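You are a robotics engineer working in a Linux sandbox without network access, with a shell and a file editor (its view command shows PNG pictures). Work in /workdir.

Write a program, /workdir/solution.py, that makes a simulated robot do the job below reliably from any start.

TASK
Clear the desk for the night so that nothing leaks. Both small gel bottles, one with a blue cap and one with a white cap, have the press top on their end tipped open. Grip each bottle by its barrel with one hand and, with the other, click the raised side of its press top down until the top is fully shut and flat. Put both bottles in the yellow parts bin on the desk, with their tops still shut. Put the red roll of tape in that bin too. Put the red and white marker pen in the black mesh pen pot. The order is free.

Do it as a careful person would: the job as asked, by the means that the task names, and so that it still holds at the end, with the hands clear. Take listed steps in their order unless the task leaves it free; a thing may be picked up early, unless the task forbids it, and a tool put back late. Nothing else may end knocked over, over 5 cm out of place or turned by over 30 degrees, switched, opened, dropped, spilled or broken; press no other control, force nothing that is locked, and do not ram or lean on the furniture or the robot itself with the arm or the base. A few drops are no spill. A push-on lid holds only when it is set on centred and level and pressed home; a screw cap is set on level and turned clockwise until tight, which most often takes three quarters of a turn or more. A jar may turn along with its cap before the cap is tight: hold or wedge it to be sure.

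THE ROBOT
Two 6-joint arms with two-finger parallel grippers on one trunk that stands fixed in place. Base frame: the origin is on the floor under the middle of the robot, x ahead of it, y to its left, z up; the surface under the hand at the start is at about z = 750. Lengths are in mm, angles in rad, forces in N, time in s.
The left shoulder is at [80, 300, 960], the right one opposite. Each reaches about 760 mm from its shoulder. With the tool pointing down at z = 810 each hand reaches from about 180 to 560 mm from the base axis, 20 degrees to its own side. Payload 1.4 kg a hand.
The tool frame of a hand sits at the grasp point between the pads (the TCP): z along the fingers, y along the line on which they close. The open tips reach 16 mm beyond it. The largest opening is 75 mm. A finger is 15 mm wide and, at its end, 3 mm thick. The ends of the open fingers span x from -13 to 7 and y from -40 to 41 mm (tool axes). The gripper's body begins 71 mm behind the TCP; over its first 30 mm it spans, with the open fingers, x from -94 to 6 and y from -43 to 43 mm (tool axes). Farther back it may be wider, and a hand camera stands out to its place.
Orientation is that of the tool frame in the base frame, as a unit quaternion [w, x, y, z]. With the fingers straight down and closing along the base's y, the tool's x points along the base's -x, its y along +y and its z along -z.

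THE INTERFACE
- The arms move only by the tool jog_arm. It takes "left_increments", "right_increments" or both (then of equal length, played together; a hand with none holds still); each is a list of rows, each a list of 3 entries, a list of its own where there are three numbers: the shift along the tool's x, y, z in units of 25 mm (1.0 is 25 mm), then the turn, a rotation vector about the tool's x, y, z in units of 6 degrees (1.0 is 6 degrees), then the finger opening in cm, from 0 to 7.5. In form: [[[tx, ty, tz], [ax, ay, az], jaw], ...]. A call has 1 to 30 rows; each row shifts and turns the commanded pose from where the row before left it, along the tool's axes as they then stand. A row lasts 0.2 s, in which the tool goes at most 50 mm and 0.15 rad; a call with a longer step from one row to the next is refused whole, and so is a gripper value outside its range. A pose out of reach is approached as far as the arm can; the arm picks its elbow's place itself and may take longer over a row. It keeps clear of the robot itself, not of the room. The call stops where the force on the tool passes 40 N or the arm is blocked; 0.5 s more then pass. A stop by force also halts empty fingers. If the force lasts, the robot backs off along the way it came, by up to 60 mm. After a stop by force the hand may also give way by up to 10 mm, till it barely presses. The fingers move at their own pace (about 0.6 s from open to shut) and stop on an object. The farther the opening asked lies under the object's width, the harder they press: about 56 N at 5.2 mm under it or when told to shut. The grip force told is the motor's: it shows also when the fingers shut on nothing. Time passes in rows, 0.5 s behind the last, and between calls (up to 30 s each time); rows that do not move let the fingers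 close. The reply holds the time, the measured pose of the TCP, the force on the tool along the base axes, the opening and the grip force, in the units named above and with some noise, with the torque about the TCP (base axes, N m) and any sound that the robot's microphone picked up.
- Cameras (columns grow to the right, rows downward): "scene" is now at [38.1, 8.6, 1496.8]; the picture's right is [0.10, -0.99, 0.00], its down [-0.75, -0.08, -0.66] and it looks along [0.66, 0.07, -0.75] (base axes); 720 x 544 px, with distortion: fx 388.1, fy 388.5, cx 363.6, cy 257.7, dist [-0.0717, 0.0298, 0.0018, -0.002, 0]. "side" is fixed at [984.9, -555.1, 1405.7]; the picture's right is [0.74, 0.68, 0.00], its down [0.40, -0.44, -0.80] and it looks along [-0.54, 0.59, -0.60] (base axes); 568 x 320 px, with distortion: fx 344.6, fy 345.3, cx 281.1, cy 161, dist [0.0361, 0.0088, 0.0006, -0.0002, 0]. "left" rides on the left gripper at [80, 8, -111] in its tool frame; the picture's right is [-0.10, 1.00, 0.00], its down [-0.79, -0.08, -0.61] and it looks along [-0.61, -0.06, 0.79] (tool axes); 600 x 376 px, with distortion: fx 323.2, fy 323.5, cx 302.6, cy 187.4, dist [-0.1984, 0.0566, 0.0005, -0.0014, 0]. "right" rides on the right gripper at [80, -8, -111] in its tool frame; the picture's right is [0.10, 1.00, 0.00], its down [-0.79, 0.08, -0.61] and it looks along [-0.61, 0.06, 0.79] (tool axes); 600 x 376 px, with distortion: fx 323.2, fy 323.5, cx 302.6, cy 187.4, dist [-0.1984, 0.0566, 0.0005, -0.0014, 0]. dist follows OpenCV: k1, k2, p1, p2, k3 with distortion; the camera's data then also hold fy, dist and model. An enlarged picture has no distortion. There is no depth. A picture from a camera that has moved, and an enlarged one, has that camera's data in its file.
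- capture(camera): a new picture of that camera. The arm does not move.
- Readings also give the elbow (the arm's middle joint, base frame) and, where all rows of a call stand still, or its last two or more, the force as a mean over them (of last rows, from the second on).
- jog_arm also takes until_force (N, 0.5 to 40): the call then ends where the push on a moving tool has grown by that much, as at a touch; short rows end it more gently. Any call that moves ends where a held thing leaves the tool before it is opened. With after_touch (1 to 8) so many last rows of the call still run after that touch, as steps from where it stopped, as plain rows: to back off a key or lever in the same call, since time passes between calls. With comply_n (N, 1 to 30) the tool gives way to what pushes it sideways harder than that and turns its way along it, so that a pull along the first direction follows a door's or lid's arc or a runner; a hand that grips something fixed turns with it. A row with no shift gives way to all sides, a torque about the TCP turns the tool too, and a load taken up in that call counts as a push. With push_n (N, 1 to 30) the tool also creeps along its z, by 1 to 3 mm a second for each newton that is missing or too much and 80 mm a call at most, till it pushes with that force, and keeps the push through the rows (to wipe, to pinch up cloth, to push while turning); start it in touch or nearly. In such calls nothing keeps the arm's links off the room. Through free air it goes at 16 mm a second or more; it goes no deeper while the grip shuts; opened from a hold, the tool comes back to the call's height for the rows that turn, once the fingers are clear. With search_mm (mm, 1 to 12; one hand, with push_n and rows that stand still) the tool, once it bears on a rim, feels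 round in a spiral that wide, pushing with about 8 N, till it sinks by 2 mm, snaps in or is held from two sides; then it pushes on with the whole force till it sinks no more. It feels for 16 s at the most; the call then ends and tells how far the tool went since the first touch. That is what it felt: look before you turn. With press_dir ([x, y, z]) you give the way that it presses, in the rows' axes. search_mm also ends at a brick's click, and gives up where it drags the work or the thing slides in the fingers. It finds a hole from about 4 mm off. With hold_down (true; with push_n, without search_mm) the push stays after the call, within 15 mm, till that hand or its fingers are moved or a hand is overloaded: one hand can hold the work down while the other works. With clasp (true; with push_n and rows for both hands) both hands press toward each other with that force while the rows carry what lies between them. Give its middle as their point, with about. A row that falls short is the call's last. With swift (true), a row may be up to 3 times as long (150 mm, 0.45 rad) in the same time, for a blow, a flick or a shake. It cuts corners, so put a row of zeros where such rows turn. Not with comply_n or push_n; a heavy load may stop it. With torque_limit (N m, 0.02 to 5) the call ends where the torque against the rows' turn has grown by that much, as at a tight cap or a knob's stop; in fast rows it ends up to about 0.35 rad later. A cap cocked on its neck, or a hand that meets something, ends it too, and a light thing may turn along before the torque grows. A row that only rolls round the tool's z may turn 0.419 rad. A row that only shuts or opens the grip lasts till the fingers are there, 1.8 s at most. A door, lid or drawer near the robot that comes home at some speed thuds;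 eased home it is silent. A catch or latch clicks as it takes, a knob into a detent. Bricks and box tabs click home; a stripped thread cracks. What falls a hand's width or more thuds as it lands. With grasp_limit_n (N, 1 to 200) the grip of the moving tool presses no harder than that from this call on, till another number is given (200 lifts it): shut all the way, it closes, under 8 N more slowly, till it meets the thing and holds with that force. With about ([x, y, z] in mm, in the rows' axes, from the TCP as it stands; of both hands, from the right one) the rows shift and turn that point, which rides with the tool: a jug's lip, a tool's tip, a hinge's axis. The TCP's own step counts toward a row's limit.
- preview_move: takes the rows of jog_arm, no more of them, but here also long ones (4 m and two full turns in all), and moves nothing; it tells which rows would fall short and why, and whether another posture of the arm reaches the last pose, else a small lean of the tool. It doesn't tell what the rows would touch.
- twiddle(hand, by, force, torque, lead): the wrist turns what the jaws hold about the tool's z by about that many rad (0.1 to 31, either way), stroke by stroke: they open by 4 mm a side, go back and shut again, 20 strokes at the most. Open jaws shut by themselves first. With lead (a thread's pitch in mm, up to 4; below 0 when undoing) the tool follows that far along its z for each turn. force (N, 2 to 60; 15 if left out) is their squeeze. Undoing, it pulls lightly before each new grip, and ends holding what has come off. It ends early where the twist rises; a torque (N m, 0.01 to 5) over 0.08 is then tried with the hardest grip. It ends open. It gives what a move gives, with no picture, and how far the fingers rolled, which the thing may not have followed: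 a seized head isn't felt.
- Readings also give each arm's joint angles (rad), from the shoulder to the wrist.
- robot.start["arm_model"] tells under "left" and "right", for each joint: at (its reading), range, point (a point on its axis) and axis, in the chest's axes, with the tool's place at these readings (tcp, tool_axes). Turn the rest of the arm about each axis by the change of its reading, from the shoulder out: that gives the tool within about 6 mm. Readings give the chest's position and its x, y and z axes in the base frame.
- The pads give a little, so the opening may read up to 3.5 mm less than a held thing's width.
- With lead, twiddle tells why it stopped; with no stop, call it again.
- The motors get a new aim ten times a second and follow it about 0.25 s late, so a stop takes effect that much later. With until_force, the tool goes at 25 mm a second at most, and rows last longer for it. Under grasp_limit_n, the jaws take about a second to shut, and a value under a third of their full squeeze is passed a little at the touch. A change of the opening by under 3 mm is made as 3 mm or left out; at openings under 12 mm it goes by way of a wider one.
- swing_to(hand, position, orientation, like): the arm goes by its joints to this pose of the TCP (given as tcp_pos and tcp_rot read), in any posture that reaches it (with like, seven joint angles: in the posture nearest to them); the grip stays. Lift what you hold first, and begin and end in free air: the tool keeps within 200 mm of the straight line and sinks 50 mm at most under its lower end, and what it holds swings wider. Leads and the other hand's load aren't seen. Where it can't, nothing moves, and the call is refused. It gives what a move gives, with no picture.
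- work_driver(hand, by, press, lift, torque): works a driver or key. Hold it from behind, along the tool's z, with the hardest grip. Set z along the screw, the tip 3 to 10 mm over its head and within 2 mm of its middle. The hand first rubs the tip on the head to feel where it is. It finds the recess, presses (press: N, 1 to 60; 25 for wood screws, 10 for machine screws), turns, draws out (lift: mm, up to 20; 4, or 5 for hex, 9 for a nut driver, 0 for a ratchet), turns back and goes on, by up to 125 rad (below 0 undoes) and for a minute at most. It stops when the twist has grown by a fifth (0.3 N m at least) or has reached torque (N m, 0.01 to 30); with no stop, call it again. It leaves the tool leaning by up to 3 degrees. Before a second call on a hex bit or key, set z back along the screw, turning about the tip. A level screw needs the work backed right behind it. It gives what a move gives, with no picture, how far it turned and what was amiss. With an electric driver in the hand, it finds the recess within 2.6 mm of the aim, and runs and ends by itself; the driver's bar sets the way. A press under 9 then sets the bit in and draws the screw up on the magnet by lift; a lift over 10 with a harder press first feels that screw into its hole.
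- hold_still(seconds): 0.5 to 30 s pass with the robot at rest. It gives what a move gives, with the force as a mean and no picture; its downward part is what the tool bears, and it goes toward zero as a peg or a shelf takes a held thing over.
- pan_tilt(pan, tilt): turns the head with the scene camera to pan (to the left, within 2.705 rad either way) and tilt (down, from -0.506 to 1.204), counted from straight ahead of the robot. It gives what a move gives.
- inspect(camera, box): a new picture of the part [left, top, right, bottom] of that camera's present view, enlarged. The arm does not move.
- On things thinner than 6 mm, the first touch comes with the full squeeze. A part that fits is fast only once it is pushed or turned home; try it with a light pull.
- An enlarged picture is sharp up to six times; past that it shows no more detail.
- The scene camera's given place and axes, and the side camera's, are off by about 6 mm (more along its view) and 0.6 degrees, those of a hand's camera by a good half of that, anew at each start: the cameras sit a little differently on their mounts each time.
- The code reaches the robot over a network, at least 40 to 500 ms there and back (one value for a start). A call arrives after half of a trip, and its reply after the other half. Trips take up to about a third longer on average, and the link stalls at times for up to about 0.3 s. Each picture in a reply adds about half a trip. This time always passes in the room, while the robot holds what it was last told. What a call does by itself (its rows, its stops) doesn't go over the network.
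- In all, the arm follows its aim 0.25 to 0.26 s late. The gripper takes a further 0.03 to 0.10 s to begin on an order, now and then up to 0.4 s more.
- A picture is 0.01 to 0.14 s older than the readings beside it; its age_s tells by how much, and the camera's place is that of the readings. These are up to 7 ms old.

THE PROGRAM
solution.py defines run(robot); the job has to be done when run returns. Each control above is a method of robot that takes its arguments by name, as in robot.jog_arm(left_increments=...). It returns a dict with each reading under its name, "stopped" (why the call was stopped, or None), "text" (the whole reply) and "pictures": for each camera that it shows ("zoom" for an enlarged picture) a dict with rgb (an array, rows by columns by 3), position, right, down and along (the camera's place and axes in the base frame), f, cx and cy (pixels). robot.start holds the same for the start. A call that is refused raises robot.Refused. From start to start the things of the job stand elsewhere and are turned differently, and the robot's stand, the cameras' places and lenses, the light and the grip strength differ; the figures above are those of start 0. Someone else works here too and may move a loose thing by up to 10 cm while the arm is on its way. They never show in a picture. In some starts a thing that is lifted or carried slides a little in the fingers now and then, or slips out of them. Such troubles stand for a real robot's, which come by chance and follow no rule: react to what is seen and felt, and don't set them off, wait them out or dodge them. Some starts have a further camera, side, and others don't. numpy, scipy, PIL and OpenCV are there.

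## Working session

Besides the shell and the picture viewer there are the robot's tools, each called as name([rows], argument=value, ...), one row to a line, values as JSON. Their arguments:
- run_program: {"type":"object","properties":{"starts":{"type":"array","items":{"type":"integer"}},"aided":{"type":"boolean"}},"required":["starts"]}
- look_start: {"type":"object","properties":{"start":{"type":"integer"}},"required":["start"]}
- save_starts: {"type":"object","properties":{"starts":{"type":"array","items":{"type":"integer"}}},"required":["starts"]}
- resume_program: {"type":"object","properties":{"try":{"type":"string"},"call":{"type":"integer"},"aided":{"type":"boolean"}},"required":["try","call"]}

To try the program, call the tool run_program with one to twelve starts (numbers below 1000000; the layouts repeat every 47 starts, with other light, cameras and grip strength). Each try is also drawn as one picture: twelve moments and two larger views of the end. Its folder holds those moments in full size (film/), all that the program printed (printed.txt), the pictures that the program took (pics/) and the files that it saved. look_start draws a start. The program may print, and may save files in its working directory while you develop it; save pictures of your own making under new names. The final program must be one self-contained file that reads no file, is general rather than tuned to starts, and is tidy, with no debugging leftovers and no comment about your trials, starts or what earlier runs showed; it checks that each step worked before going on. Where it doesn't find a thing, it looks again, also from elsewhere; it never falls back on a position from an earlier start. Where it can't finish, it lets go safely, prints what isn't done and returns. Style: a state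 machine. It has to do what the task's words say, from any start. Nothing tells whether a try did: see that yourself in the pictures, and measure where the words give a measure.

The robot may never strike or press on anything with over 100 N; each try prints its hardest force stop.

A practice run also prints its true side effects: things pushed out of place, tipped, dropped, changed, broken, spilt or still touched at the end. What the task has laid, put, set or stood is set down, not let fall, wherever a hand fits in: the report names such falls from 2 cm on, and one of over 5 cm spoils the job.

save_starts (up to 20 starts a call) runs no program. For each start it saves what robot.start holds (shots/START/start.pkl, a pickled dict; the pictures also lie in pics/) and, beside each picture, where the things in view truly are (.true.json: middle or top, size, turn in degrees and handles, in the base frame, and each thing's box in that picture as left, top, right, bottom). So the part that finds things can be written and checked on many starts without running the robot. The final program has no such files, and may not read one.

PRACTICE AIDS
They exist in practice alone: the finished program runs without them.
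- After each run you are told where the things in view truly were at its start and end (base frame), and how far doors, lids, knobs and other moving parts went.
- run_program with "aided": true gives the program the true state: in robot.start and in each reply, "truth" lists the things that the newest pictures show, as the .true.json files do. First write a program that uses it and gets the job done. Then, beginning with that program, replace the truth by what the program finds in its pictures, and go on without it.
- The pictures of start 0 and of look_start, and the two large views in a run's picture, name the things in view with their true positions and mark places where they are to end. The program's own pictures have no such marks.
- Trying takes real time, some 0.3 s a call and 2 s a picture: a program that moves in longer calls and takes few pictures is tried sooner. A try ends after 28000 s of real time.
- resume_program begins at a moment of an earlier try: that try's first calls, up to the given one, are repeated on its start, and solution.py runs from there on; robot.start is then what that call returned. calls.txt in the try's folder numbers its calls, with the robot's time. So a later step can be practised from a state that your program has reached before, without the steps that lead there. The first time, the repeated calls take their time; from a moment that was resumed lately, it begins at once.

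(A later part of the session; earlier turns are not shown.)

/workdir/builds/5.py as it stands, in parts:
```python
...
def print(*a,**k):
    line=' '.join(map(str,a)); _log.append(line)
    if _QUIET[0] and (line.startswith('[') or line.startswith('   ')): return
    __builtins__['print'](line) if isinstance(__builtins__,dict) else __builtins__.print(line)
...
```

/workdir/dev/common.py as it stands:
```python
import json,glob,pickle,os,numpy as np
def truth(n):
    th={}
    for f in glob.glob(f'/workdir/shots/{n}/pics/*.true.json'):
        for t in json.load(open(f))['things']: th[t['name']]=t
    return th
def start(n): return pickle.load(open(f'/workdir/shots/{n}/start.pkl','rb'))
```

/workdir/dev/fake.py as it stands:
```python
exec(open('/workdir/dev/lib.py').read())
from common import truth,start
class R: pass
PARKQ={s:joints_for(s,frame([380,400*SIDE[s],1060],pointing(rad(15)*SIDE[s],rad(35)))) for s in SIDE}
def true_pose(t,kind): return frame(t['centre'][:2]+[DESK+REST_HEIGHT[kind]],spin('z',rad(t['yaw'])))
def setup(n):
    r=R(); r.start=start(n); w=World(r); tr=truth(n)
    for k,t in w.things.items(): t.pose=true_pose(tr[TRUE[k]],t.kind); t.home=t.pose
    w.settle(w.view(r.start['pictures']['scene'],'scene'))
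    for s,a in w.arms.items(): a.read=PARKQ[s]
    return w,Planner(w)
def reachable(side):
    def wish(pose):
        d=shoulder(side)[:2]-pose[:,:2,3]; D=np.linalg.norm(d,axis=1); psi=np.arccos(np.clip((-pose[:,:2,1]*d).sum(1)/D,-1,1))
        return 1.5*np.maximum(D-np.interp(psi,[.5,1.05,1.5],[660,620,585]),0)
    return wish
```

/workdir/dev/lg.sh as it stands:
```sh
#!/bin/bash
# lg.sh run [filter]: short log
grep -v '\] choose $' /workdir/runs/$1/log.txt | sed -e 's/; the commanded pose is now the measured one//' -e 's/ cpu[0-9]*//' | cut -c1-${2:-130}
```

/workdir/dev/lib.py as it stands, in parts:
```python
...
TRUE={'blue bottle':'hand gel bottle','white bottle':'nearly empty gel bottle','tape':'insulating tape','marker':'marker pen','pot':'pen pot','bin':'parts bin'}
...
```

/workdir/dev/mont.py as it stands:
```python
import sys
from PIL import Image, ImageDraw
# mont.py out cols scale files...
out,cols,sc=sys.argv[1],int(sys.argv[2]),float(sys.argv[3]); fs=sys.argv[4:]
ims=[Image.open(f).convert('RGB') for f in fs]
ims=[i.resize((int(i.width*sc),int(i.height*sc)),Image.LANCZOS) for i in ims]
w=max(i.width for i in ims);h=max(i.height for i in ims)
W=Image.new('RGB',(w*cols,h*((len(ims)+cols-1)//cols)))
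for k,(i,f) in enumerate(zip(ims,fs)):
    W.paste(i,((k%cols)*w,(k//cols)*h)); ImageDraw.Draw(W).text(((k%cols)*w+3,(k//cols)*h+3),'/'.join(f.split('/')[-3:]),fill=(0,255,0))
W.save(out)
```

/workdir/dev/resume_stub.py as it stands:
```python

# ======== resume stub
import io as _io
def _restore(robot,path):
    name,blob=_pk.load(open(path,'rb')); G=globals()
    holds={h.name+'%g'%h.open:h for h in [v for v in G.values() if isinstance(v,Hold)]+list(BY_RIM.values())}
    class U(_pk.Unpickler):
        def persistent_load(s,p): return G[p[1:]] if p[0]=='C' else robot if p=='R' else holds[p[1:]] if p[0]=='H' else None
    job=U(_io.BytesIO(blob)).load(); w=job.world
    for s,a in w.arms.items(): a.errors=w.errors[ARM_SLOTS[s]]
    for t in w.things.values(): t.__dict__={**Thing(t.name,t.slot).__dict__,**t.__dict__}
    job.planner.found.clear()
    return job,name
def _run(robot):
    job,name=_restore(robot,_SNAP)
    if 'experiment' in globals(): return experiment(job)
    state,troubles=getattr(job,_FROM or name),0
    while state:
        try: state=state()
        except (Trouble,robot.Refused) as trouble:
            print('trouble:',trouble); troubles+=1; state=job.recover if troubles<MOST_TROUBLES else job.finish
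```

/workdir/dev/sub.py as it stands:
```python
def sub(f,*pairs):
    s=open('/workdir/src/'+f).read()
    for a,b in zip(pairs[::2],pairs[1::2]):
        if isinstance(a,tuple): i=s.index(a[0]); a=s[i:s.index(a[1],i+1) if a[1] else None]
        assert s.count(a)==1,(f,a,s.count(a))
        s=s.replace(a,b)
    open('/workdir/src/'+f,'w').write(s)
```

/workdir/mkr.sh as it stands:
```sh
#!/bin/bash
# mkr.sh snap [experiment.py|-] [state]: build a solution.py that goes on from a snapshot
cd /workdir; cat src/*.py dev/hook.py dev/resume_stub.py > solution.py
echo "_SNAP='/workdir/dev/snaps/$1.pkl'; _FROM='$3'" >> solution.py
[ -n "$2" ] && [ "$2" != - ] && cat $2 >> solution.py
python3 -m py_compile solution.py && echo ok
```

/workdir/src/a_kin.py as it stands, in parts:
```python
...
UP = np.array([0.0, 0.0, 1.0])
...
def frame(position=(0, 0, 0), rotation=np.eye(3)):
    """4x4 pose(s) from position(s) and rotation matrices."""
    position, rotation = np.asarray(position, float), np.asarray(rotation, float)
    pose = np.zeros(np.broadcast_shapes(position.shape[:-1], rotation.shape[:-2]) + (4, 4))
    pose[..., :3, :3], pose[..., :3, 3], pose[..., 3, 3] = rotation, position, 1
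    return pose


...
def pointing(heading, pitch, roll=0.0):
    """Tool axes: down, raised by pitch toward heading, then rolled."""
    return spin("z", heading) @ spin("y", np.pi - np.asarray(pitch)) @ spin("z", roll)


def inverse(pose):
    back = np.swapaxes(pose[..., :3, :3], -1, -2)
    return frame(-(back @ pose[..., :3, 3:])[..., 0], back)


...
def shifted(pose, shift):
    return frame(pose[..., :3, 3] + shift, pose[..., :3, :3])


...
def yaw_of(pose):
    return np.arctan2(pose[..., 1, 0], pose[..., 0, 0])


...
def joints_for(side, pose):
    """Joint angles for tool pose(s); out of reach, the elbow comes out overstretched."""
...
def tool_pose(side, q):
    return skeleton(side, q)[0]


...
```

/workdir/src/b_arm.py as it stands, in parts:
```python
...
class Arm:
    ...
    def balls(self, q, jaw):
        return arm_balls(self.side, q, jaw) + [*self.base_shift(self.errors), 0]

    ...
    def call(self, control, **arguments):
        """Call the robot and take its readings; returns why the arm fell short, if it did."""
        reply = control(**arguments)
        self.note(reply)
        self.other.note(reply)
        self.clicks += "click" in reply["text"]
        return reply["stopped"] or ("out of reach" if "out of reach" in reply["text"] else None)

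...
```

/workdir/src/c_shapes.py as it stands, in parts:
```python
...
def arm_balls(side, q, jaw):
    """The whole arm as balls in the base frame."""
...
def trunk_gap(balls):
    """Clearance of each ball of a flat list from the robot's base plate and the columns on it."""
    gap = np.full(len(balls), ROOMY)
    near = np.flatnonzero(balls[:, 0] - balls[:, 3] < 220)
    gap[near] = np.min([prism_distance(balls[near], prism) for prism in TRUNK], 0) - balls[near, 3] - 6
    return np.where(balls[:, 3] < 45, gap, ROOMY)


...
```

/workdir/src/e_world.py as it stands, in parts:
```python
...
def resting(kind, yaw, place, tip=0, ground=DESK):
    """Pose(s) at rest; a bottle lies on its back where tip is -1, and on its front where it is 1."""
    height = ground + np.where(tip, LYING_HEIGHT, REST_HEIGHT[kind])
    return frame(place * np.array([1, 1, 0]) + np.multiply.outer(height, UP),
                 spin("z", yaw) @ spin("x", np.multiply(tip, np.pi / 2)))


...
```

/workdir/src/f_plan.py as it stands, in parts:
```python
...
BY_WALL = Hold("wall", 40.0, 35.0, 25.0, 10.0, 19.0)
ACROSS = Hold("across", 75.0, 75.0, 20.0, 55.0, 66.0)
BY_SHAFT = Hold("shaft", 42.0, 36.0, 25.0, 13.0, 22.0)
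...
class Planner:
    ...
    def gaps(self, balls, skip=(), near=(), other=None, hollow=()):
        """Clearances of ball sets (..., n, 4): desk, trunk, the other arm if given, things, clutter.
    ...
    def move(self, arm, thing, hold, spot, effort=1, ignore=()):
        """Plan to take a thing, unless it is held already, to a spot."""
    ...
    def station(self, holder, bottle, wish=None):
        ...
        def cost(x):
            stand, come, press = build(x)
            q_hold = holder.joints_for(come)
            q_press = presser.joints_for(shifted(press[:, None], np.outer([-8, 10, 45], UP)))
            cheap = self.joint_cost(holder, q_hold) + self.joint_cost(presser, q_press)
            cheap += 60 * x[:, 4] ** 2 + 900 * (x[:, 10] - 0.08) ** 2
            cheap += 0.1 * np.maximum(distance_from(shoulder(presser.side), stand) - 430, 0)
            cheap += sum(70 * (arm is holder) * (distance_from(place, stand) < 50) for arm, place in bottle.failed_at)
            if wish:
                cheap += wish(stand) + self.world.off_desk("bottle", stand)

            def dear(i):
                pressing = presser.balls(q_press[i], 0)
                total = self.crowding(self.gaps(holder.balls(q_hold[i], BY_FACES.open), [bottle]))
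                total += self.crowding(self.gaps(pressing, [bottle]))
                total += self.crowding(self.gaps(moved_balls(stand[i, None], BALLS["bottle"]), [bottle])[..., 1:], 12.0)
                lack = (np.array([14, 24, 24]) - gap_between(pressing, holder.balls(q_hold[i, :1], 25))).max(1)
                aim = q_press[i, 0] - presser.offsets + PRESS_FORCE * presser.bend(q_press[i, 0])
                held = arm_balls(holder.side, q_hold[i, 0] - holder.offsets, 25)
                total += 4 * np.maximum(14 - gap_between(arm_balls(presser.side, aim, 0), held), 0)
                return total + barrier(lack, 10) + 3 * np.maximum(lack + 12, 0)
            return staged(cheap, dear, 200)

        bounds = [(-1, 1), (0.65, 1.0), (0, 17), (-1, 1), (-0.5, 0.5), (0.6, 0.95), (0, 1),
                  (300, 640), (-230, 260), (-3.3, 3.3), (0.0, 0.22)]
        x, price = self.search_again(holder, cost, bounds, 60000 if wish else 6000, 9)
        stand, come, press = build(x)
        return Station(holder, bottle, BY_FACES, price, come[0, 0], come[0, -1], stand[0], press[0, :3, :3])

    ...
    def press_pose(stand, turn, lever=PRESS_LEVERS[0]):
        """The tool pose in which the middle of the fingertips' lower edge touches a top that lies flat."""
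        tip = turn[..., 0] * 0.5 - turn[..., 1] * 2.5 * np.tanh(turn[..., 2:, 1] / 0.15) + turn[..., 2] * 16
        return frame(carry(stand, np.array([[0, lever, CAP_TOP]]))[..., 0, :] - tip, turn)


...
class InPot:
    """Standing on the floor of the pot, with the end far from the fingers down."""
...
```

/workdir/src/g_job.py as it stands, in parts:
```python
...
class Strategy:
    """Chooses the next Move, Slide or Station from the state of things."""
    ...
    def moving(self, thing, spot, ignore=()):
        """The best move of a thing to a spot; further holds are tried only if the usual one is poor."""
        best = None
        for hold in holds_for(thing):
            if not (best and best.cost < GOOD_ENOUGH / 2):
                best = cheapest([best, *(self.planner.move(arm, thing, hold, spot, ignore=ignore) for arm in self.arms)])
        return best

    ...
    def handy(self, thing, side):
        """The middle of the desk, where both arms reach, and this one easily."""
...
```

View /workdir/view/m.png

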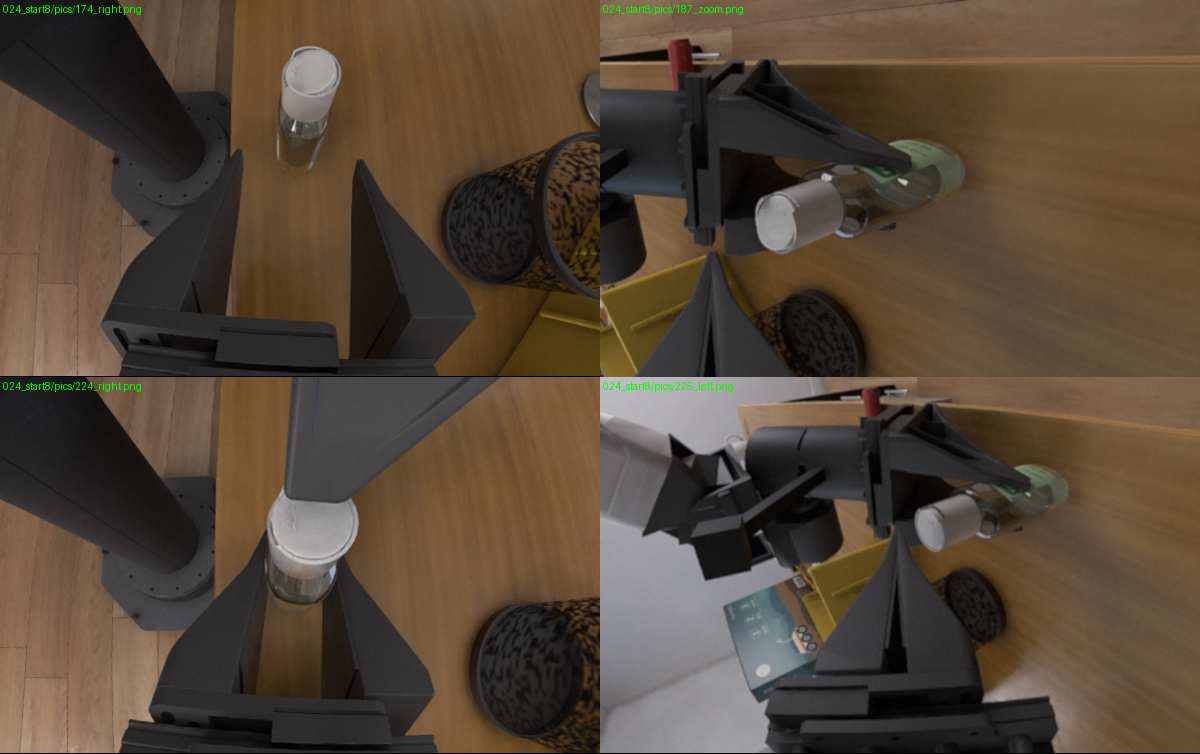

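```bash
cd /workdir && sed -i 's/^_OFFS=.*/_OFFS=[(21,0),(18.5,0),(16,0),(13.5,0),(11,0)]/' dev/x1.py && ./mkr.sh 024 dev/x1.py press
```

```text
ok
```

resume_program(try="024_start8", call=156, aided=true)

```text
start 8: the program ran to its end; ended at 369 s after 49 calls; force stops 0; side effects: parts bin was pushed out of place; old gel bottle is still touched; picture: runs/025_start8/film.png
truly, at the start (base frame, mm): hand gel bottle middle [588.0, -148.0, 794.0], turned 143.0 degrees; blue press top middle [588.0, -148.0, 850.0], turned to 20.0 degrees (shut 0.0, open 20.0); parts bin middle [712.0, 56.0, 812.0], turned -14.0 degrees; nearly empty gel bottle middle [433.0, 10.0, 794.0], turned 86.0 degrees; white press top middle [433.0, 10.0, 850.0], turned to 20.0 degrees (shut 0.0, open 20.0); insulating tape middle [272.0, 130.0, 759.0], turned -12.0 degrees; marker pen middle [493.0, -83.0, 759.0], turned -136.0 degrees; pen pot middle [483.0, 120.0, 799.0], turned -109.0 degrees; rechargeable battery middle [359.0, 400.0, 778.0], turned 140.0 degrees; rechargeable battery middle [385.0, 426.0, 778.0], turned 29.0 degrees; rechargeable battery middle [334.0, 426.0, 778.0], turned 103.0 degrees; large steel washer middle [520.0, 308.0, 752.0], turned -45.0 degrees; rechargeable battery middle [359.0, 451.0, 778.0], turned -8.0 degrees; battery rack middle [346.0, 438.0, 761.0], turned -45.0 degrees; rechargeable battery middle [308.0, 451.0, 778.0], turned 66.0 degrees; rechargeable battery middle [334.0, 477.0, 778.0], turned -45.0 degrees
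truly, at the end (base frame, mm): hand gel bottle middle [588.0, -148.0, 794.0], turned 143.0 degrees; blue press top middle [588.0, -148.0, 850.0], turned to 20.0 degrees (shut 0.0, open 20.0); parts bin middle [629.0, 118.0, 812.0], turned 1.0 degrees; nearly empty gel bottle middle [338.0, 63.0, 795.0], turned -52.0 degrees; white press top middle [338.0, 63.0, 850.0], turned to 0.0 degrees (shut 0.0, open 20.0); insulating tape middle [629.0, 170.0, 763.0], turned -17.0 degrees; marker pen middle [493.0, -83.0, 759.0], turned -136.0 degrees; pen pot middle [483.0, 120.0, 799.0], turned -109.0 degrees; white gel bottle cap middle [338.0, 63.0, 836.0], turned -52.0 degrees; large steel washer middle [520.0, 308.0, 752.0], turned -45.0 degrees; gel bottle cap middle [588.0, -148.0, 836.0], turned 143.0 degrees; rechargeable battery middle [359.0, 400.0, 778.0], turned 140.0 degrees; rechargeable battery middle [334.0, 426.0, 778.0], turned 103.0 degrees; rechargeable battery middle [385.0, 426.0, 778.0], turned 29.0 degrees; battery rack middle [346.0, 438.0, 761.0], turned -45.0 degrees; rechargeable battery middle [359.0, 451.0, 778.0], turned -8.0 degrees
truly, parts that move: blue press top turns from 0 (shut) to 20 (open) degrees: 20 at the start, 20 to 20 on the way, 20 at the end; white press top turns from 0 (shut) to 20 (open) degrees: 20 at the start, -0 to 20 on the way, 0 at the end; test button slides from 0 (shut) to 2 (open) mm: -0 at the start, -0 to -0 on the way, -0 at the end; battery tester lid turns from 0 (shut) to 125 (open) degrees: -0 at the start, -0 to -0 on the way, -0 at the end
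PRESS AT CALL 0
try 21 0
-> False
try 18.5 0
-> False
try 16 0
-> True
calls 49 pictures 3 clock 368.4
```

```bash
cd /workdir && dev/lg.sh 025_start8 200 | grep -B4 -A1 -e '->' | cut -c1-130; sed -i 's/^_OFFS=.*/_OFFS=[(8.5,11),(8.5,-11),(8.5,8.5),(8.5,-8.5),(8.5,6),(8.5,-6)]/' dev/x1.py && ./mkr.sh 024 dev/x1.py press
```

```text
   14 side,lever,h [ 1.2 20.1 -4.7] F [ 1.2  0.4 -2. ] read [-1.7  0.2  3.9] 20.0 [338.0, 63.0, 795.0]
   15 side,lever,h [-1.4 21.6 -8.9] F [ 0.6  0.5 -1.3] read [-1.1 -0.9  3.7] 20.0 [338.0, 63.0, 795.0]
   16 side,lever,h [  0.8  21.8 -10.1] F [ 3.6 -0.4 -2.9] read [-2.7 -3.8  2.6] 20.0 [338.0, 63.0, 795.0]
   17 side,lever,h [  0.7  22.  -10.2] F [-0. -0.  0.] read [-0.9 -1.6  0.3] 20.0 [338.0, 63.0, 795.0]
-> False
   18 side,lever,h [ 1.2 21.8  6.9] F [-0.8  0.1  2.1] read [ 0.6 -0.9 -4.1] 20.0 [338.0, 63.0, 795.0]
--
   29 side,lever,h [ 1.  19.4 -9.4] F [-0.7  0.2 -0.8] read [ 1.6 -0.4  1.9] 20.0 [338.0, 63.0, 795.0]
   30 side,lever,h [ 1.  18.  -9.9] F [ 1.9 -0.1 -2.7] read [-0.6 -0.3  4.1] 20.0 [338.0, 63.0, 795.0]
   31 side,lever,h [  0.7  19.9 -10.4] F [ 2.   0.7 -3.3] read [-2.4 -3.9  3.9] 20.0 [338.0, 63.0, 795.0]
   32 side,lever,h [ 1.3 19.6 -9.5] F [-0.2  0.2 -0. ] read [0.6 0.7 1.9] 20.0 [338.0, 63.0, 795.0]
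-> False
   33 side,lever,h [ 1.7 20.2  6.6] F [-0.5  0.   1.7] read [1.  0.3 0.9] 20.0 [338.0, 63.0, 795.0]
--
   44 side,lever,h [ 0.3 16.5 -1.9] F [ 0.2  0.7 -3.5] read [0.  0.  4.3] 17.9 [338.0, 63.0, 795.0]
      [45] heard: click
   45 side,lever,h [-0.1 17.3 -4. ] F [ 0.3 -0.4 -4. ] read [-0.3 -0.1  4.4] -0.0 [338.0, 63.0, 795.0]
   46 side,lever,h [ 0.6 16.9 -2.8] F [ 0.   0.  -0.1] read [-1.5 -0.9  0.7] 0.0 [338.0, 63.0, 795.0]
-> True
   47 side,lever,h [ 0.5 16.1 12. ] F [-1.1  0.4  2.2] read [-0.2  0.3 -3.9] 0.0 [338.0, 63.0, 795.0]
ok
```

resume_program(try="024_start8", call=156, aided=true)

```text
start 8: the program ran to its end; ended at 347 s after 26 calls; force stops 0; side effects: parts bin was pushed out of place; old gel bottle is still touched; picture: runs/026_start8/film.png
truly, at the start (base frame, mm): hand gel bottle middle [588.0, -148.0, 794.0], turned 143.0 degrees; blue press top middle [588.0, -148.0, 850.0], turned to 20.0 degrees (shut 0.0, open 20.0); parts bin middle [712.0, 56.0, 812.0], turned -14.0 degrees; nearly empty gel bottle middle [433.0, 10.0, 794.0], turned 86.0 degrees; white press top middle [433.0, 10.0, 850.0], turned to 20.0 degrees (shut 0.0, open 20.0); insulating tape middle [272.0, 130.0, 759.0], turned -12.0 degrees; marker pen middle [493.0, -83.0, 759.0], turned -136.0 degrees; pen pot middle [483.0, 120.0, 799.0], turned -109.0 degrees; rechargeable battery middle [359.0, 400.0, 778.0], turned 140.0 degrees; rechargeable battery middle [385.0, 426.0, 778.0], turned 29.0 degrees; rechargeable battery middle [334.0, 426.0, 778.0], turned 103.0 degrees; large steel washer middle [520.0, 308.0, 752.0], turned -45.0 degrees; rechargeable battery middle [359.0, 451.0, 778.0], turned -8.0 degrees;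 battery rack middle [346.0, 438.0, 761.0], turned -45.0 degrees; rechargeable battery middle [308.0, 451.0, 778.0], turned 66.0 degrees; rechargeable battery middle [334.0, 477.0, 778.0], turned -45.0 degrees
truly, at the end (base frame, mm): hand gel bottle middle [588.0, -148.0, 794.0], turned 143.0 degrees; blue press top middle [588.0, -148.0, 850.0], turned to 20.0 degrees (shut 0.0, open 20.0); parts bin middle [629.0, 118.0, 812.0], turned 1.0 degrees; nearly empty gel bottle middle [338.0, 63.0, 795.0], turned -52.0 degrees; white press top middle [338.0, 63.0, 850.0], turned to 0.0 degrees (shut 0.0, open 20.0); insulating tape middle [629.0, 170.0, 763.0], turned -17.0 degrees; marker pen middle [493.0, -83.0, 759.0], turned -136.0 degrees; pen pot middle [483.0, 120.0, 799.0], turned -109.0 degrees; white gel bottle cap middle [338.0, 63.0, 836.0], turned -52.0 degrees; large steel washer middle [520.0, 308.0, 752.0], turned -45.0 degrees; gel bottle cap middle [588.0, -148.0, 836.0], turned 143.0 degrees; rechargeable battery middle [359.0, 400.0, 778.0], turned 140.0 degrees; rechargeable battery middle [334.0, 426.0, 778.0], turned 103.0 degrees; rechargeable battery middle [385.0, 426.0, 778.0], turned 29.0 degrees; battery rack middle [346.0, 438.0, 761.0], turned -45.0 degrees; rechargeable battery middle [359.0, 451.0, 778.0], turned -8.0 degrees
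truly, parts that move: blue press top turns from 0 (shut) to 20 (open) degrees: 20 at the start, 20 to 20 on the way, 20 at the end; white press top turns from 0 (shut) to 20 (open) degrees: 20 at the start, -0 to 20 on the way, 0 at the end; test button slides from 0 (shut) to 2 (open) mm: -0 at the start, -0 to -0 on the way, -0 at the end
PRESS AT CALL 0
try 8.5 11
-> True
calls 26 pictures 3 clock 346.2
```

```bash
cd /workdir && dev/lg.sh 026_start8 200 | grep -B4 -A1 -e '->' | cut -c1-130
```

```text
   21 side,lever,h [11.4  9.2 -5.8] F [-0.1 -0.5 -7.9] read [0.3 0.5 6.2] 19.2 [338.0, 63.0, 795.0]
      [22] heard: click
   22 side,lever,h [10.8 10.6 -8.4] F [-0.4 -0.9 -8.9] read [ 1.1 -0.8  6. ] -0.0 [338.0, 63.0, 795.0]
   23 side,lever,h [12.4 10.  -5.6] F [ 0.   0.1 -0.2] read [ 0.7 -0.3  0.7] -0.0 [338.0, 63.0, 795.0]
-> True
   24 side,lever,h [13.6 11.2 12.7] F [-0.7  0.4  2. ] read [ 0.9  0.9 -0.1] 0.0 [338.0, 63.0, 795.0]
```

```bash
cd /workdir
cat > /tmp/e.py <<'E'
exec(open('/workdir/dev/sub.py').read())
sub('f_plan.py','(0.6, 0.95), (0, 1),','(0.6, 1.1), (0, 1),',
 '''        """The tool pose in which the middle of the fingertips' lower edge touches a top that lies flat."""
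        tip = turn[..., 0] * 0.5 - turn[..., 1] * 2.5 * np.tanh(turn[..., 2:, 1] / 0.15) + turn[..., 2] * 16
''','''        """The tool pose in which the end of the lower finger touches a top that lies flat."""
        tip = turn[..., 0] * 0.5 - turn[..., 1] * 3.5 * np.sign(turn[..., 2:, 1]) + turn[..., 2] * 14
''',
 '60 * x[:, 4] ** 2 + 900','60 * x[:, 4] ** 2 + 30 * (x[:, 5] - 0.6) ** 2 + 900')
E
python3 /tmp/e.py; cat dev/dry1.txt | cut -c1-200; cat dev/dry2.txt | cut -c1-250
```

```text
0 biR~42(76) taL.161 taR>100 whL.36 whL!20 whR>25 blR.41 blR!21 blR>34 biR~13(0) maR>42  74s
1 biL~20(140) taR.143 taL>76 whR.60 blR.138 blL!80 blL>18 whL!20 whL>37 biL~26(1) maL>36  66s
2 biL~43(178) taL>76 whR.48 whR!21 whL>18 biL~57(0) blR.49 blR!20 biL~36(93) blL>68 biL~41(1) maL>34  74s
3 biL~11(55) taL>73 blR.68 whL.39 whL!19 whL>23 blL!21 blR>40 biL~19(0) maR>33  67s
4 biL~32(87) taL>72 whL.40 whR!22 whL>16 blL.64 blR!20 blL>52 biL~37(0) maL>33  51s
5 taL>54 whL.48 whR!23 whL>21 blR.69 blL!21 blL>24 maR>42  35s
6 taL.29 biL~112(133) taL>68 whL.44 whL!22 whL>37 blR.56 blL.43 blL!22 blL>39 maL>46 biL~218(13)  93s
7 taL>68 whL.39 whL!20 whL>32 blR!33 blR>52 maR>47  24s
8 biL~35(120) taL>95 whR.38 whR!20 whL>14 blR.51 blR!21 blL>32 biR~21(0) maR>55  63s
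9 poL~37(113) biL~48(160) taL>76 whL!78 whL>28 blR.45 blR!22 blL>33 biL~69(1) poL~30(0) poL~31(75) poL~27(0) DEAD DEAD DEAD ['put the marker away'] 81s
10 biL~33(120) taL>115 whL.67 whR!36 whL>18 blR.68 blR!34 blL>38 biL~38(0) maL>53  44s
11 taR>71 whL.38 whL!20 whL>24 blR.44 blL!21 blL>34 maL>37  30s
12 taL>68 whL.40 whR!22 whL>28 blR.55 blR!21 biL~48(55) blL>41 biL~34(0) maR>47  41s
13 biL~33(162) taL>88 whL.53 whL!23 whL>22 blR.71 blL!23 blL>36 biL~37(0) maL>35  28s
14 biR~21(113) taL>92 whL.64 whR!31 whL>14 blR.74 blR!27 blL>41 biR~23(1) maR>27  42s
15 biL~12(80) taL>58 whL!65 whL>35 blR.62 blL!19 blL>38 biL~20(2) maR.87 maL>37  31s
16 biR~45(107) taR>91 whL.37 whL!23 whR>35 blR!19 blR>63 biR~17(0) maL>62  44s
17 maL>129 biL~75(122) blR.20 taL.144 taL>92 blR.63 blR!21 blL>13 whL.71 whR!21 whL>24 biL~60(1)  121s
18 taR>86 whL!35 whR>37 blR.35 blR!21 blR.117 blR>65 maR>25  31s
19 poL~14(22) biL~59(126) taL>69 whR.45 whR!19 whL>43 blL.56 blR!20 blL>26 biL~64(1) maR.85 maL>34  93s
20 biL~25(110) taL>55 whL!36 whL>32 blR.54 blR!20 blL>42 biL~34(2) maR.84 maL>31  43s
21 whL.38 whR!24 whL>64 blR.41 blR!19 biR~44(184) blL>16 biR~44(4) maL>33 DEAD DEAD DEAD ['put the tape away'] 250s
22 taL>105 whL.42 whL!17 whL>39 blR.62 blR!20 blL>55 maL>42  27s
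23 biL~80(126) taL>57 whL!23 whL>24 blR.65 blL!18 blL>41 biL~98(1) maL>39  36s
24 biR~53(118) maL>74 taL.142 taR>87 whL.47 whL!17 whL>19 blR.48 blL!20 blR>39 biR~24(1)  97s
25 biL~21(123) taL>82 blL.31 blL.46 whL.74 whR!38 whL>23 blL!21 blL>55 biL~23(0) maL>34  62s
26 taL>93 whR.43 whR!23 whL>19 blR.64 blR!28 blL>25 maR>25  29s
27 taL>43 whL.43 blR.51 blR!21 blL>28 whL!20 whL>30 maR>25  29s
28 biL~34(91) taL>73 whL.43 whL!20 whL>16 blR.60 blL.90 blL!20 blL.115 blL>63 biL~41(0) maR>26  63s
29 taL>73 whR!21 whL>38 blR.44 blR.35 blR!21 blL>52 maL>33  31s
30 biL~32(156) taL>82 whL.83 whL!31 whL>17 blR.75 blR!37 blL>64 biL~35(1) maL>37  45s
31 taL>89 whL.34 whL!18 whL>43 blR.55 blR!21 blL>75 maL>46  31s
32 biL~26(117) taL>90 blR.39 blR!17 blL>28 whL.48 whR!19 whL>28 biL~27(0) maL>34  47s
33 biL~113(220) taL>73 whL.47 whR!22 whL>27 blR.59 blR!20 blL>37 biL~167(9) maL>36  37s
34 taR>73 whL.37 whL!20 whR>35 blR.40 blR!18 blR>43 maR>27  29s
35 taR>61 whR.42 whR!19 whL>36 blR.68 blR!21 blR>37 maR>25  32s
36 taL>80 whR!62 whL>50 blR.58 blL!21 blL>61 maL>36  20s
37 taL.119 taR>54 whL!86 whR>39 blR.37 blR!17 blR>76 maR>37  33s
38 biL~10(68) taL>104 whR.39 whR!24 whL>25 blR!129 blR.82 blL>28 biL~15(1) maL>104  51s
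39 biL~67(136) taL>43 whL.50 whL!18 whL>29 blR.47 blR.43 blR!21 blL>39 biL~73(0) maL>41  60s
40 taL.145 taL>83 whL.39 whL!20 whL>36 blR.76 blR!21 blL>28 maL>36  60s
41 biL~248(209) taL>66 whL.42 whL!17 whL>30 blR.51 blL!21 blR>49 biL~185(8) maR>34  68s
42 biL~10(58) taL>71 whL.54 whL!26 whL>32 blR.70 blL!25 blL>51 biL~14(1) maL>35  73s
43 whR.60 whR!22 blR.67 blL!22 maL>68 DEAD DEAD DEAD ['put the blue bottle away', 'put the white bottle away', 'put the tape away'] 469s
44 biL~15(103) taL>86 whL.46 blR!30 blL>41 whL!21 whL>36 biL~16(0) maR>66  45s
45 biL~44(98) taL>87 whR.123 whR!48 whL>18 blR.75 blR.68 blR!42 blL>39 biL~55(1) DEAD DEAD DEAD ['put the marker away'] 51s
46 poL~24(67) biL~25(170) taL>78 whL.42 whR!21 whL>19 blR.69 blL!21 blL>37 biL~34(0) poL~23(0) maL>35  99s
9 poL~49(167) biL~41(161) taL.144 taL>83 whL!52 whL>26 blR.47 blR!21 blL>40 biL~54(2) poL~35(1) poL~29(75) poL~24(0) DEAD DEAD DEAD ['put the marker away'] 247s
45 biL~47(97) taL>120 whR.108 whR!55 whL>18 blR.75 blR.81 blR!53 blL>45 biL~59(0) DEAD DEAD DEAD ['put the marker away'] 102s
6 poL~49(174) biL~83(101) taL>55 whL.59 whL!35 whL>34 blR.69 blL!24 blL>32 biL~101(0) poL~35(0) maL>40  132s
41 biL~245(224) taL>47 whL.53 whL!24 whR>25 blR.60 blR!22 blL>68 biL~209(3) maR>33  79s
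33 biL~116(198) taL>74 whL.47 whR!21 whL>29 blR.56 blR!21 blL>59 biL~181(4) maL>35  67s
21 whL.41 whL!19 whL>54 blR.46 blL!20 biR~26(45) blL>49 biR~26(2) maL>35 DEAD DEAD DEAD ['put the tape away'] 321s
43 whR.58 whR!24 blR.82 blL!35 maR.137 maL>71 DEAD DEAD DEAD ['put the blue bottle away', 'put the white bottle away', 'put the tape away'] 641s
```

```bash
cd /workdir && python3 dev/mont.py view/m.png 2 1 shots/9/pics/000_scene.png shots/45/pics/000_scene.png shots/21/pics/000_scene.png shots/43/pics/000_scene.png; cat > /tmp/t.py <<'E'
exec(open('/workdir/dev/fake.py').read())
for n in (9,45,21,43):
    tr=truth(n); print(n,{k:(tr[v]['centre'][:2],tr[v]['yaw']) for k,v in TRUE.items()})
E
python3 /tmp/t.py
```

```text
9 {'blue bottle': ([591.0, -105.0], 169.0), 'white bottle': ([416.0, -38.0], 65.0), 'tape': ([383.0, 233.0], -180.0), 'marker': ([644.0, 57.0], 105.0), 'pot': ([610.0, 225.0], -120.0), 'bin': ([795.0, 200.0], 129.0)}
45 {'blue bottle': ([722.0, -103.0], 99.0), 'white bottle': ([614.0, -41.0], 32.0), 'tape': ([494.0, 142.0], 124.0), 'marker': ([665.0, 0.0], -45.0), 'pot': ([561.0, 354.0], 156.0), 'bin': ([728.0, 160.0], 10.0)}
21 {'blue bottle': ([542.0, -157.0], -33.0), 'white bottle': ([313.0, 121.0], 88.0), 'tape': ([207.0, 269.0], -51.0), 'marker': ([605.0, -63.0], 136.0), 'pot': ([392.0, 276.0], -159.0), 'bin': ([786.0, 138.0], -38.0)}
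43 {'blue bottle': ([722.0, -159.0], -114.0), 'white bottle': ([564.0, 16.0], 60.0), 'tape': ([458.0, 76.0], -120.0), 'marker': ([623.0, -97.0], 7.0), 'pot': ([656.0, 260.0], 37.0), 'bin': ([803.0, 146.0], -12.0)}
```

View /workdir/view/m.png

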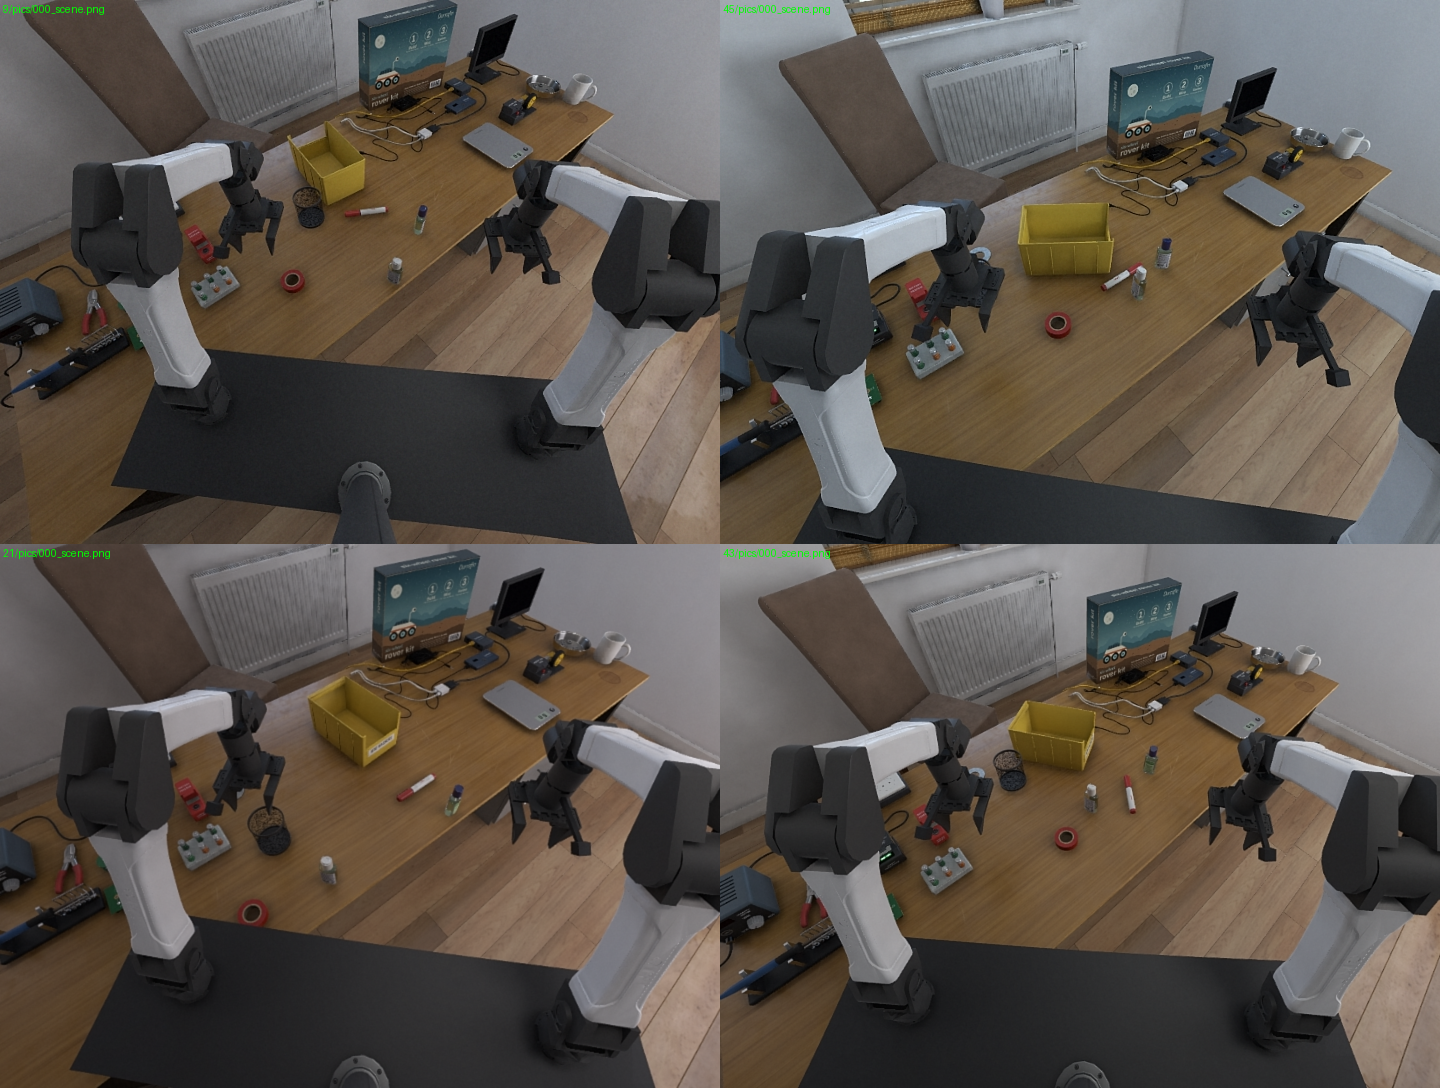

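```bash
cd /workdir && cat > /tmp/t.py <<'E'
exec(open('/workdir/dev/fake.py').read())
np.set_printoptions(precision=2)
for n in (45,9):
    w,P=setup(n); S=Strategy(w,P)
    for k in ('blue bottle','white bottle','tape'): w.things[k].pose=None
    m=S.marker
    for arm in S.arms:
        mv=P.move(arm,m,BY_SHAFT,InPot(S.pot)); print(n,arm.side,'direct',mv.cost)
    f=S.moving(m,S.handy(m,'left')); print('first',f and (f.cost,f.rest[:3,3],yaw_of(f.rest)))
    m.pose=f.rest
    for e in (1,3):
      for arm in S.arms:
        mv=P.move(arm,m,BY_SHAFT,InPot(S.pot),e); print(n,arm.side,'second',mv.cost,P.found[(arm,BY_SHAFT,InPot)][-1],arm.joints_for(mv.take),arm.joints_for(mv.put),arm.joints_for(mv.above))
E
OMP_NUM_THREADS=1 python3 /tmp/t.py
```

```text
45 left direct 1178.074256398223
45 right direct 7316.101433189251
first NoneTraceback (most recent call last):
  File "/tmp/t.py", line 10, in <module>
    m.pose=f.rest
           ^^^^^^
AttributeError: 'NoneType' object has no attribute 'rest'
```

```bash
cd /workdir && cat > /tmp/t.py <<'E'
exec(open('/workdir/dev/fake.py').read())
np.set_printoptions(precision=2)
for n in (45,9):
    w,P=setup(n); S=Strategy(w,P)
    for k in ('blue bottle','white bottle','tape'): w.things[k].pose=None
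    m=S.marker
    for ign in ([],[S.bin],[S.pot],[S.bin,S.pot]):
      for arm in S.arms:
        mv=P.move(arm,m,BY_SHAFT,S.handy(m,'left'),ignore=ign); print(n,[t.name for t in ign],arm.side,'%.0f'%mv.cost,P.found[(arm,BY_SHAFT,OnDesk)][-1][:6],arm.joints_for(mv.take))
    m.pose=resting('marker',-.3,np.array([440,70,0]))
    for arm in S.arms:
        mv=P.move(arm,m,BY_SHAFT,InPot(S.pot)); print(n,arm.side,'second',mv.cost)
w,P=setup(21); S=Strategy(w,P); t=S.tape
for ign in ([],[S.pot,*S.bottles]):
  for hold in (BY_WALL,ACROSS):
    for arm in S.arms:
        mv=P.move(arm,t,hold,S.handy(t,'left'),ignore=ign); b=arm.balls(arm.joints_for(mv.take),hold.open)
        print([t.name for t in ign],hold.name,arm.side,'%.0f'%mv.cost,P.found[(arm,hold,OnDesk)][-1][:6],arm.joints_for(mv.take),P.gaps(b[None]))
E
OMP_NUM_THREADS=1 python3 /tmp/t.py
```

```text
45 [] left 1215 [ 0.5   0.87 -0.36 -1.    0.38  0.87] [ 0.39  1.07  1.3  -0.12  1.32 -0.32]
45 [] right 6011 [ 0.55  0.97 -0.24 -0.65  0.3   0.86] [ 0.69  2.15 -0.98  1.72  2.53  1.4 ]
45 ['bin'] left 62 [-0.05  0.64 -0.45 -0.65  0.44  0.86] [ 0.39  1.25  0.82  0.36  1.3  -0.29]
45 ['bin'] right 5988 [ 0.58  1.   -0.34 -0.16  0.3   0.79] [ 0.67  2.14 -0.95  1.66  2.55  1.36]
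45 ['pot'] left 1208 [ 0.51  0.89 -0.55 -1.    0.44  0.76] [ 0.39  1.07  1.32 -0.15  1.32 -0.32]
45 ['pot'] right 5980 [ 0.58  1.   -0.65 -0.04  0.32  0.82] [ 0.66  2.14 -0.95  1.65  2.55  1.35]
45 ['bin', 'pot'] left 61 [ 0.02  0.58 -0.4  -0.65  0.37  0.86] [ 0.4   1.3   0.72  0.46  1.32 -0.3 ]
45 ['bin', 'pot'] right 5978 [ 0.58  1.   -0.71 -0.04  0.32  0.8 ] [ 0.66  2.14 -0.95  1.65  2.55  1.35]
45 left second 34.16259504000164
45 right second 5215.942564277358
9 [] left 1590 [ 0.38  0.61 -0.74  1.    0.5   0.39] [ 0.22  1.28  0.72  0.7   0.98 -0.98]
9 [] right 6172 [-0.57  1.   -0.38 -0.02  0.14  0.37] [ 0.35  2.3  -1.28  1.88  0.59 -1.41]
9 ['bin'] left 1539 [ 0.38  0.61 -0.65  1.    0.45  0.5 ] [ 0.22  1.27  0.73  0.69  0.97 -0.98]
9 ['bin'] right 6168 [-0.58  1.   -0.08 -0.01  0.01  0.32] [ 0.35  2.29 -1.27  1.87  0.59 -1.41]
9 ['pot'] left 70 [ 0.42  0.69 -0.66  0.29  1.    0.63] [ 0.24  1.3   0.7   0.63  0.94 -0.93]
9 ['pot'] right 6166 [-0.58  1.   -0.08 -0.01  0.03  0.31] [ 0.35  2.29 -1.27  1.87  0.59 -1.41]
9 ['bin', 'pot'] left 36 [ 0.1   0.86 -0.18  0.69  0.82  0.82] [ 0.19  1.28  0.79  0.55  0.8  -0.92]
9 ['bin', 'pot'] right 6165 [-0.58  1.   -0.14 -0.01  0.06  0.31] [ 0.35  2.29 -1.27  1.87  0.59 -1.41]
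9 left second 30.680280195653598
9 right second 33.00083647840405
[] wall left 1108 [ 0.08 -1.   -0.78 -0.79  0.13  0.49] [0.22 0.14 2.66 0.35 1.57 0.49] [[22.    3.   30.   30.    3.16 30.   30.   30.   13.  ]]
[] wall right 2315 [ 0.47  0.31 -0.87  0.31  0.88  0.65] [ 1.26  1.23  0.76  0.68  1.42 -0.27] [[21.31 -1.58 30.   30.    5.18 30.   30.   30.   -3.61]]
[] across left 2446 [ 0.1  -1.   -0.16  0.57  0.93  0.88] [0.1  0.1  2.7  0.34 1.57 0.44] [[ 22.   -2.6  30.   30.    6.5  30.   30.   30.  -12.5]]
[] across right 3007 [ 0.73  1.    0.97 -0.96  0.72  0.39] [ 1.18  1.35  0.55  0.92  0.87 -1.1 ] [[ 22.31 -28.01  30.    16.09   6.56  30.    30.    30.   -12.57]]
['pot', 'blue bottle', 'white bottle'] wall left 1107 [ 0.08 -1.   -0.67 -0.77  0.23  0.52] [0.22 0.14 2.66 0.35 1.57 0.49] [[22.    3.   30.   30.    3.16 30.   30.   30.   13.  ]]
['pot', 'blue bottle', 'white bottle'] wall right 2310 [ 0.47  0.29 -0.96  0.24  0.94  0.65] [ 1.26  1.24  0.73  0.7   1.43 -0.28] [[21.32 -1.58 30.   30.    5.16 30.   30.   30.   -3.61]]
['pot', 'blue bottle', 'white bottle'] across left 2445 [ 0.1  -1.   -0.16  0.64  0.9   0.96] [0.1  0.1  2.7  0.34 1.57 0.44] [[ 22.    -2.56  30.    30.     6.5   30.    30.    30.   -12.5 ]]
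['pot', 'blue bottle', 'white bottle'] across right 2982 [ 0.73  1.    0.18 -1.    0.5   0.31] [ 1.18  1.35  0.55  0.92  0.87 -1.1 ] [[ 22.31 -28.01  30.    16.09   6.56  30.    30.    30.   -12.57]]
```

```bash
cd /workdir && cat src/a_kin.py src/c_shapes.py > solution.py && cat >> solution.py <<'E'
def run(robot):
    q=np.delete(robot.start['left_joint angles'],2); here=tool_pose('left',q)
    def rows(poses):
        out=[]; last=here
        for p in poses:
            m=inverse(last)@p; last=p
            out.append([(m[:3,3]/25).tolist(),(np.degrees(Rotation.from_matrix(m[:3,:3]).as_rotvec())/6).tolist(),4.0])
        return out
    for name,poses in {
      'down cam over plate':[frame([230,240,820-2.5*i],pointing(.26,0)) for i in range(29)],
      'down cam over plate y150':[frame([230,150,820-2.5*i],pointing(0,0)) for i in range(29)],
      'in sideways':[frame([260-2.5*i,200,772],pointing(-1.57,0.1)) for i in range(29)],
      'in cam first pitched':[frame([380-3*i,150,772],pointing(0,0.5)) for i in range(29)],
      }.items():
        r=robot.preview_move(left_increments=rows([shifted(poses[0],40*UP)]+poses))
        print(name,r['text'][:420].replace('\n',' '))
        print([round(float(trunk_gap(arm_balls('left',joints_for('left',p),40)).min())) for p in poses])
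E
```

```text
(no output)
```

resume_program(try="022_start8", call=1, aided=true)

```text
start 8: the program ran to its end; ended at 3 s after 4 calls; force stops 0; side effects: none; picture: runs/027_start8/film.png
truly, at the start (base frame, mm): hand gel bottle middle [588.0, -148.0, 794.0], turned 143.0 degrees; blue press top middle [588.0, -148.0, 850.0], turned to 20.0 degrees (shut 0.0, open 20.0); parts bin middle [712.0, 56.0, 812.0], turned -14.0 degrees; nearly empty gel bottle middle [433.0, 10.0, 794.0], turned 86.0 degrees; white press top middle [433.0, 10.0, 850.0], turned to 20.0 degrees (shut 0.0, open 20.0); insulating tape middle [272.0, 130.0, 759.0], turned -12.0 degrees; marker pen middle [493.0, -83.0, 759.0], turned -136.0 degrees; pen pot middle [483.0, 120.0, 799.0], turned -109.0 degrees; rechargeable battery middle [359.0, 400.0, 778.0], turned 140.0 degrees; rechargeable battery middle [385.0, 426.0, 778.0], turned 29.0 degrees; rechargeable battery middle [334.0, 426.0, 778.0], turned 103.0 degrees; large steel washer middle [520.0, 308.0, 752.0], turned -45.0 degrees; rechargeable battery middle [359.0, 451.0, 778.0], turned -8.0 degrees; battery rack middle [346.0, 438.0, 761.0], turned -45.0 degrees; rechargeable battery middle [308.0, 451.0, 778.0], turned 66.0 degrees; rechargeable battery middle [334.0, 477.0, 778.0], turned -45.0 degrees
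truly, at the end (base frame, mm): hand gel bottle middle [588.0, -148.0, 794.0], turned 143.0 degrees; blue press top middle [588.0, -148.0, 850.0], turned to 20.0 degrees (shut 0.0, open 20.0); parts bin middle [712.0, 56.0, 812.0], turned -14.0 degrees; nearly empty gel bottle middle [433.0, 10.0, 794.0], turned 86.0 degrees; white press top middle [433.0, 10.0, 850.0], turned to 20.0 degrees (shut 0.0, open 20.0); insulating tape middle [272.0, 130.0, 759.0], turned -12.0 degrees; marker pen middle [493.0, -83.0, 759.0], turned -136.0 degrees; pen pot middle [483.0, 120.0, 799.0], turned -109.0 degrees; rechargeable battery middle [359.0, 400.0, 778.0], turned 140.0 degrees; rechargeable battery middle [385.0, 426.0, 778.0], turned 29.0 degrees; rechargeable battery middle [334.0, 426.0, 778.0], turned 103.0 degrees; large steel washer middle [520.0, 308.0, 752.0], turned -45.0 degrees; rechargeable battery middle [359.0, 451.0, 778.0], turned -8.0 degrees; battery rack middle [346.0, 438.0, 761.0], turned -45.0 degrees; rechargeable battery middle [308.0, 451.0, 778.0], turned 66.0 degrees; rechargeable battery middle [334.0, 477.0, 778.0], turned -45.0 degrees
truly, parts that move: blue press top turns from 0 (shut) to 20 (open) degrees: 20 at the start, 20 to 20 on the way, 20 at the end; white press top turns from 0 (shut) to 20 (open) degrees: 20 at the start, 20 to 20 on the way, 20 at the end
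down cam over plate left hand would fall short: row 30 (row 30: the arm would meet the robot's body; short by 4.0 mm and 0.0 rad; no clear posture reaches the last pose from here; it does with the tool turned by [-0.227, 0.14, 0.0] rad about the base axes)
[30, 30, 30, 30, 30, 30, 30, 30, 30, 30, 27, 25, 22, 20, 17, 14, 12, 10, 7, 4, 2, 0, -3, -6, -8, -11, -13, -16, -18]
down cam over plate y150 left hand would fall short: row 30 (row 30: the arm would meet the robot's body; short by 4.0 mm and 0.0 rad; no clear posture reaches the last pose from here; it does with the tool turned by [-0.192, 0.192, 0.0] rad about the base axes)
[30, 30, 30, 30, 30, 30, 30, 30, 30, 30, 27, 24, 22, 20, 17, 14, 12, 10, 7, 4, 2, 0, -3, -6, -8, -10, -13, -16, -18]
in sideways left hand would fall short: row 17, 18, 19, 20, 21, 22, 23, 24, 25, 26, 27, 28, 29, 30 (row 17: the arm would meet the robot's body; short by 5.0 mm and 0.0 rad; no clear posture reaches the last pose from here)
[28, 26, 23, 21, 18, 16, 13, 11, 8, 6, 3, 1, -2, -4, -7, -9, -12, -14, -17, -19, -22, -24, -27, -29, -32, -34, -37, -39, -42]
in cam first pitched left hand would fall short: row 26, 27, 28, 29, 30 (row 26: the arm would meet the robot's body; short by 4.0 mm and 0.0 rad; no clear posture reaches the last pose from here; it does with the tool turned by [0.0, 0.262, 0.0] rad about the base axes)
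[30, 30, 30, 30, 30, 30, 30, 30, 29, 26, 23, 20, 17, 14, 11, 8, 5, 2, -1, -4, -7, -10, -13, -16, -19, -22, -25, -28, -31]
```

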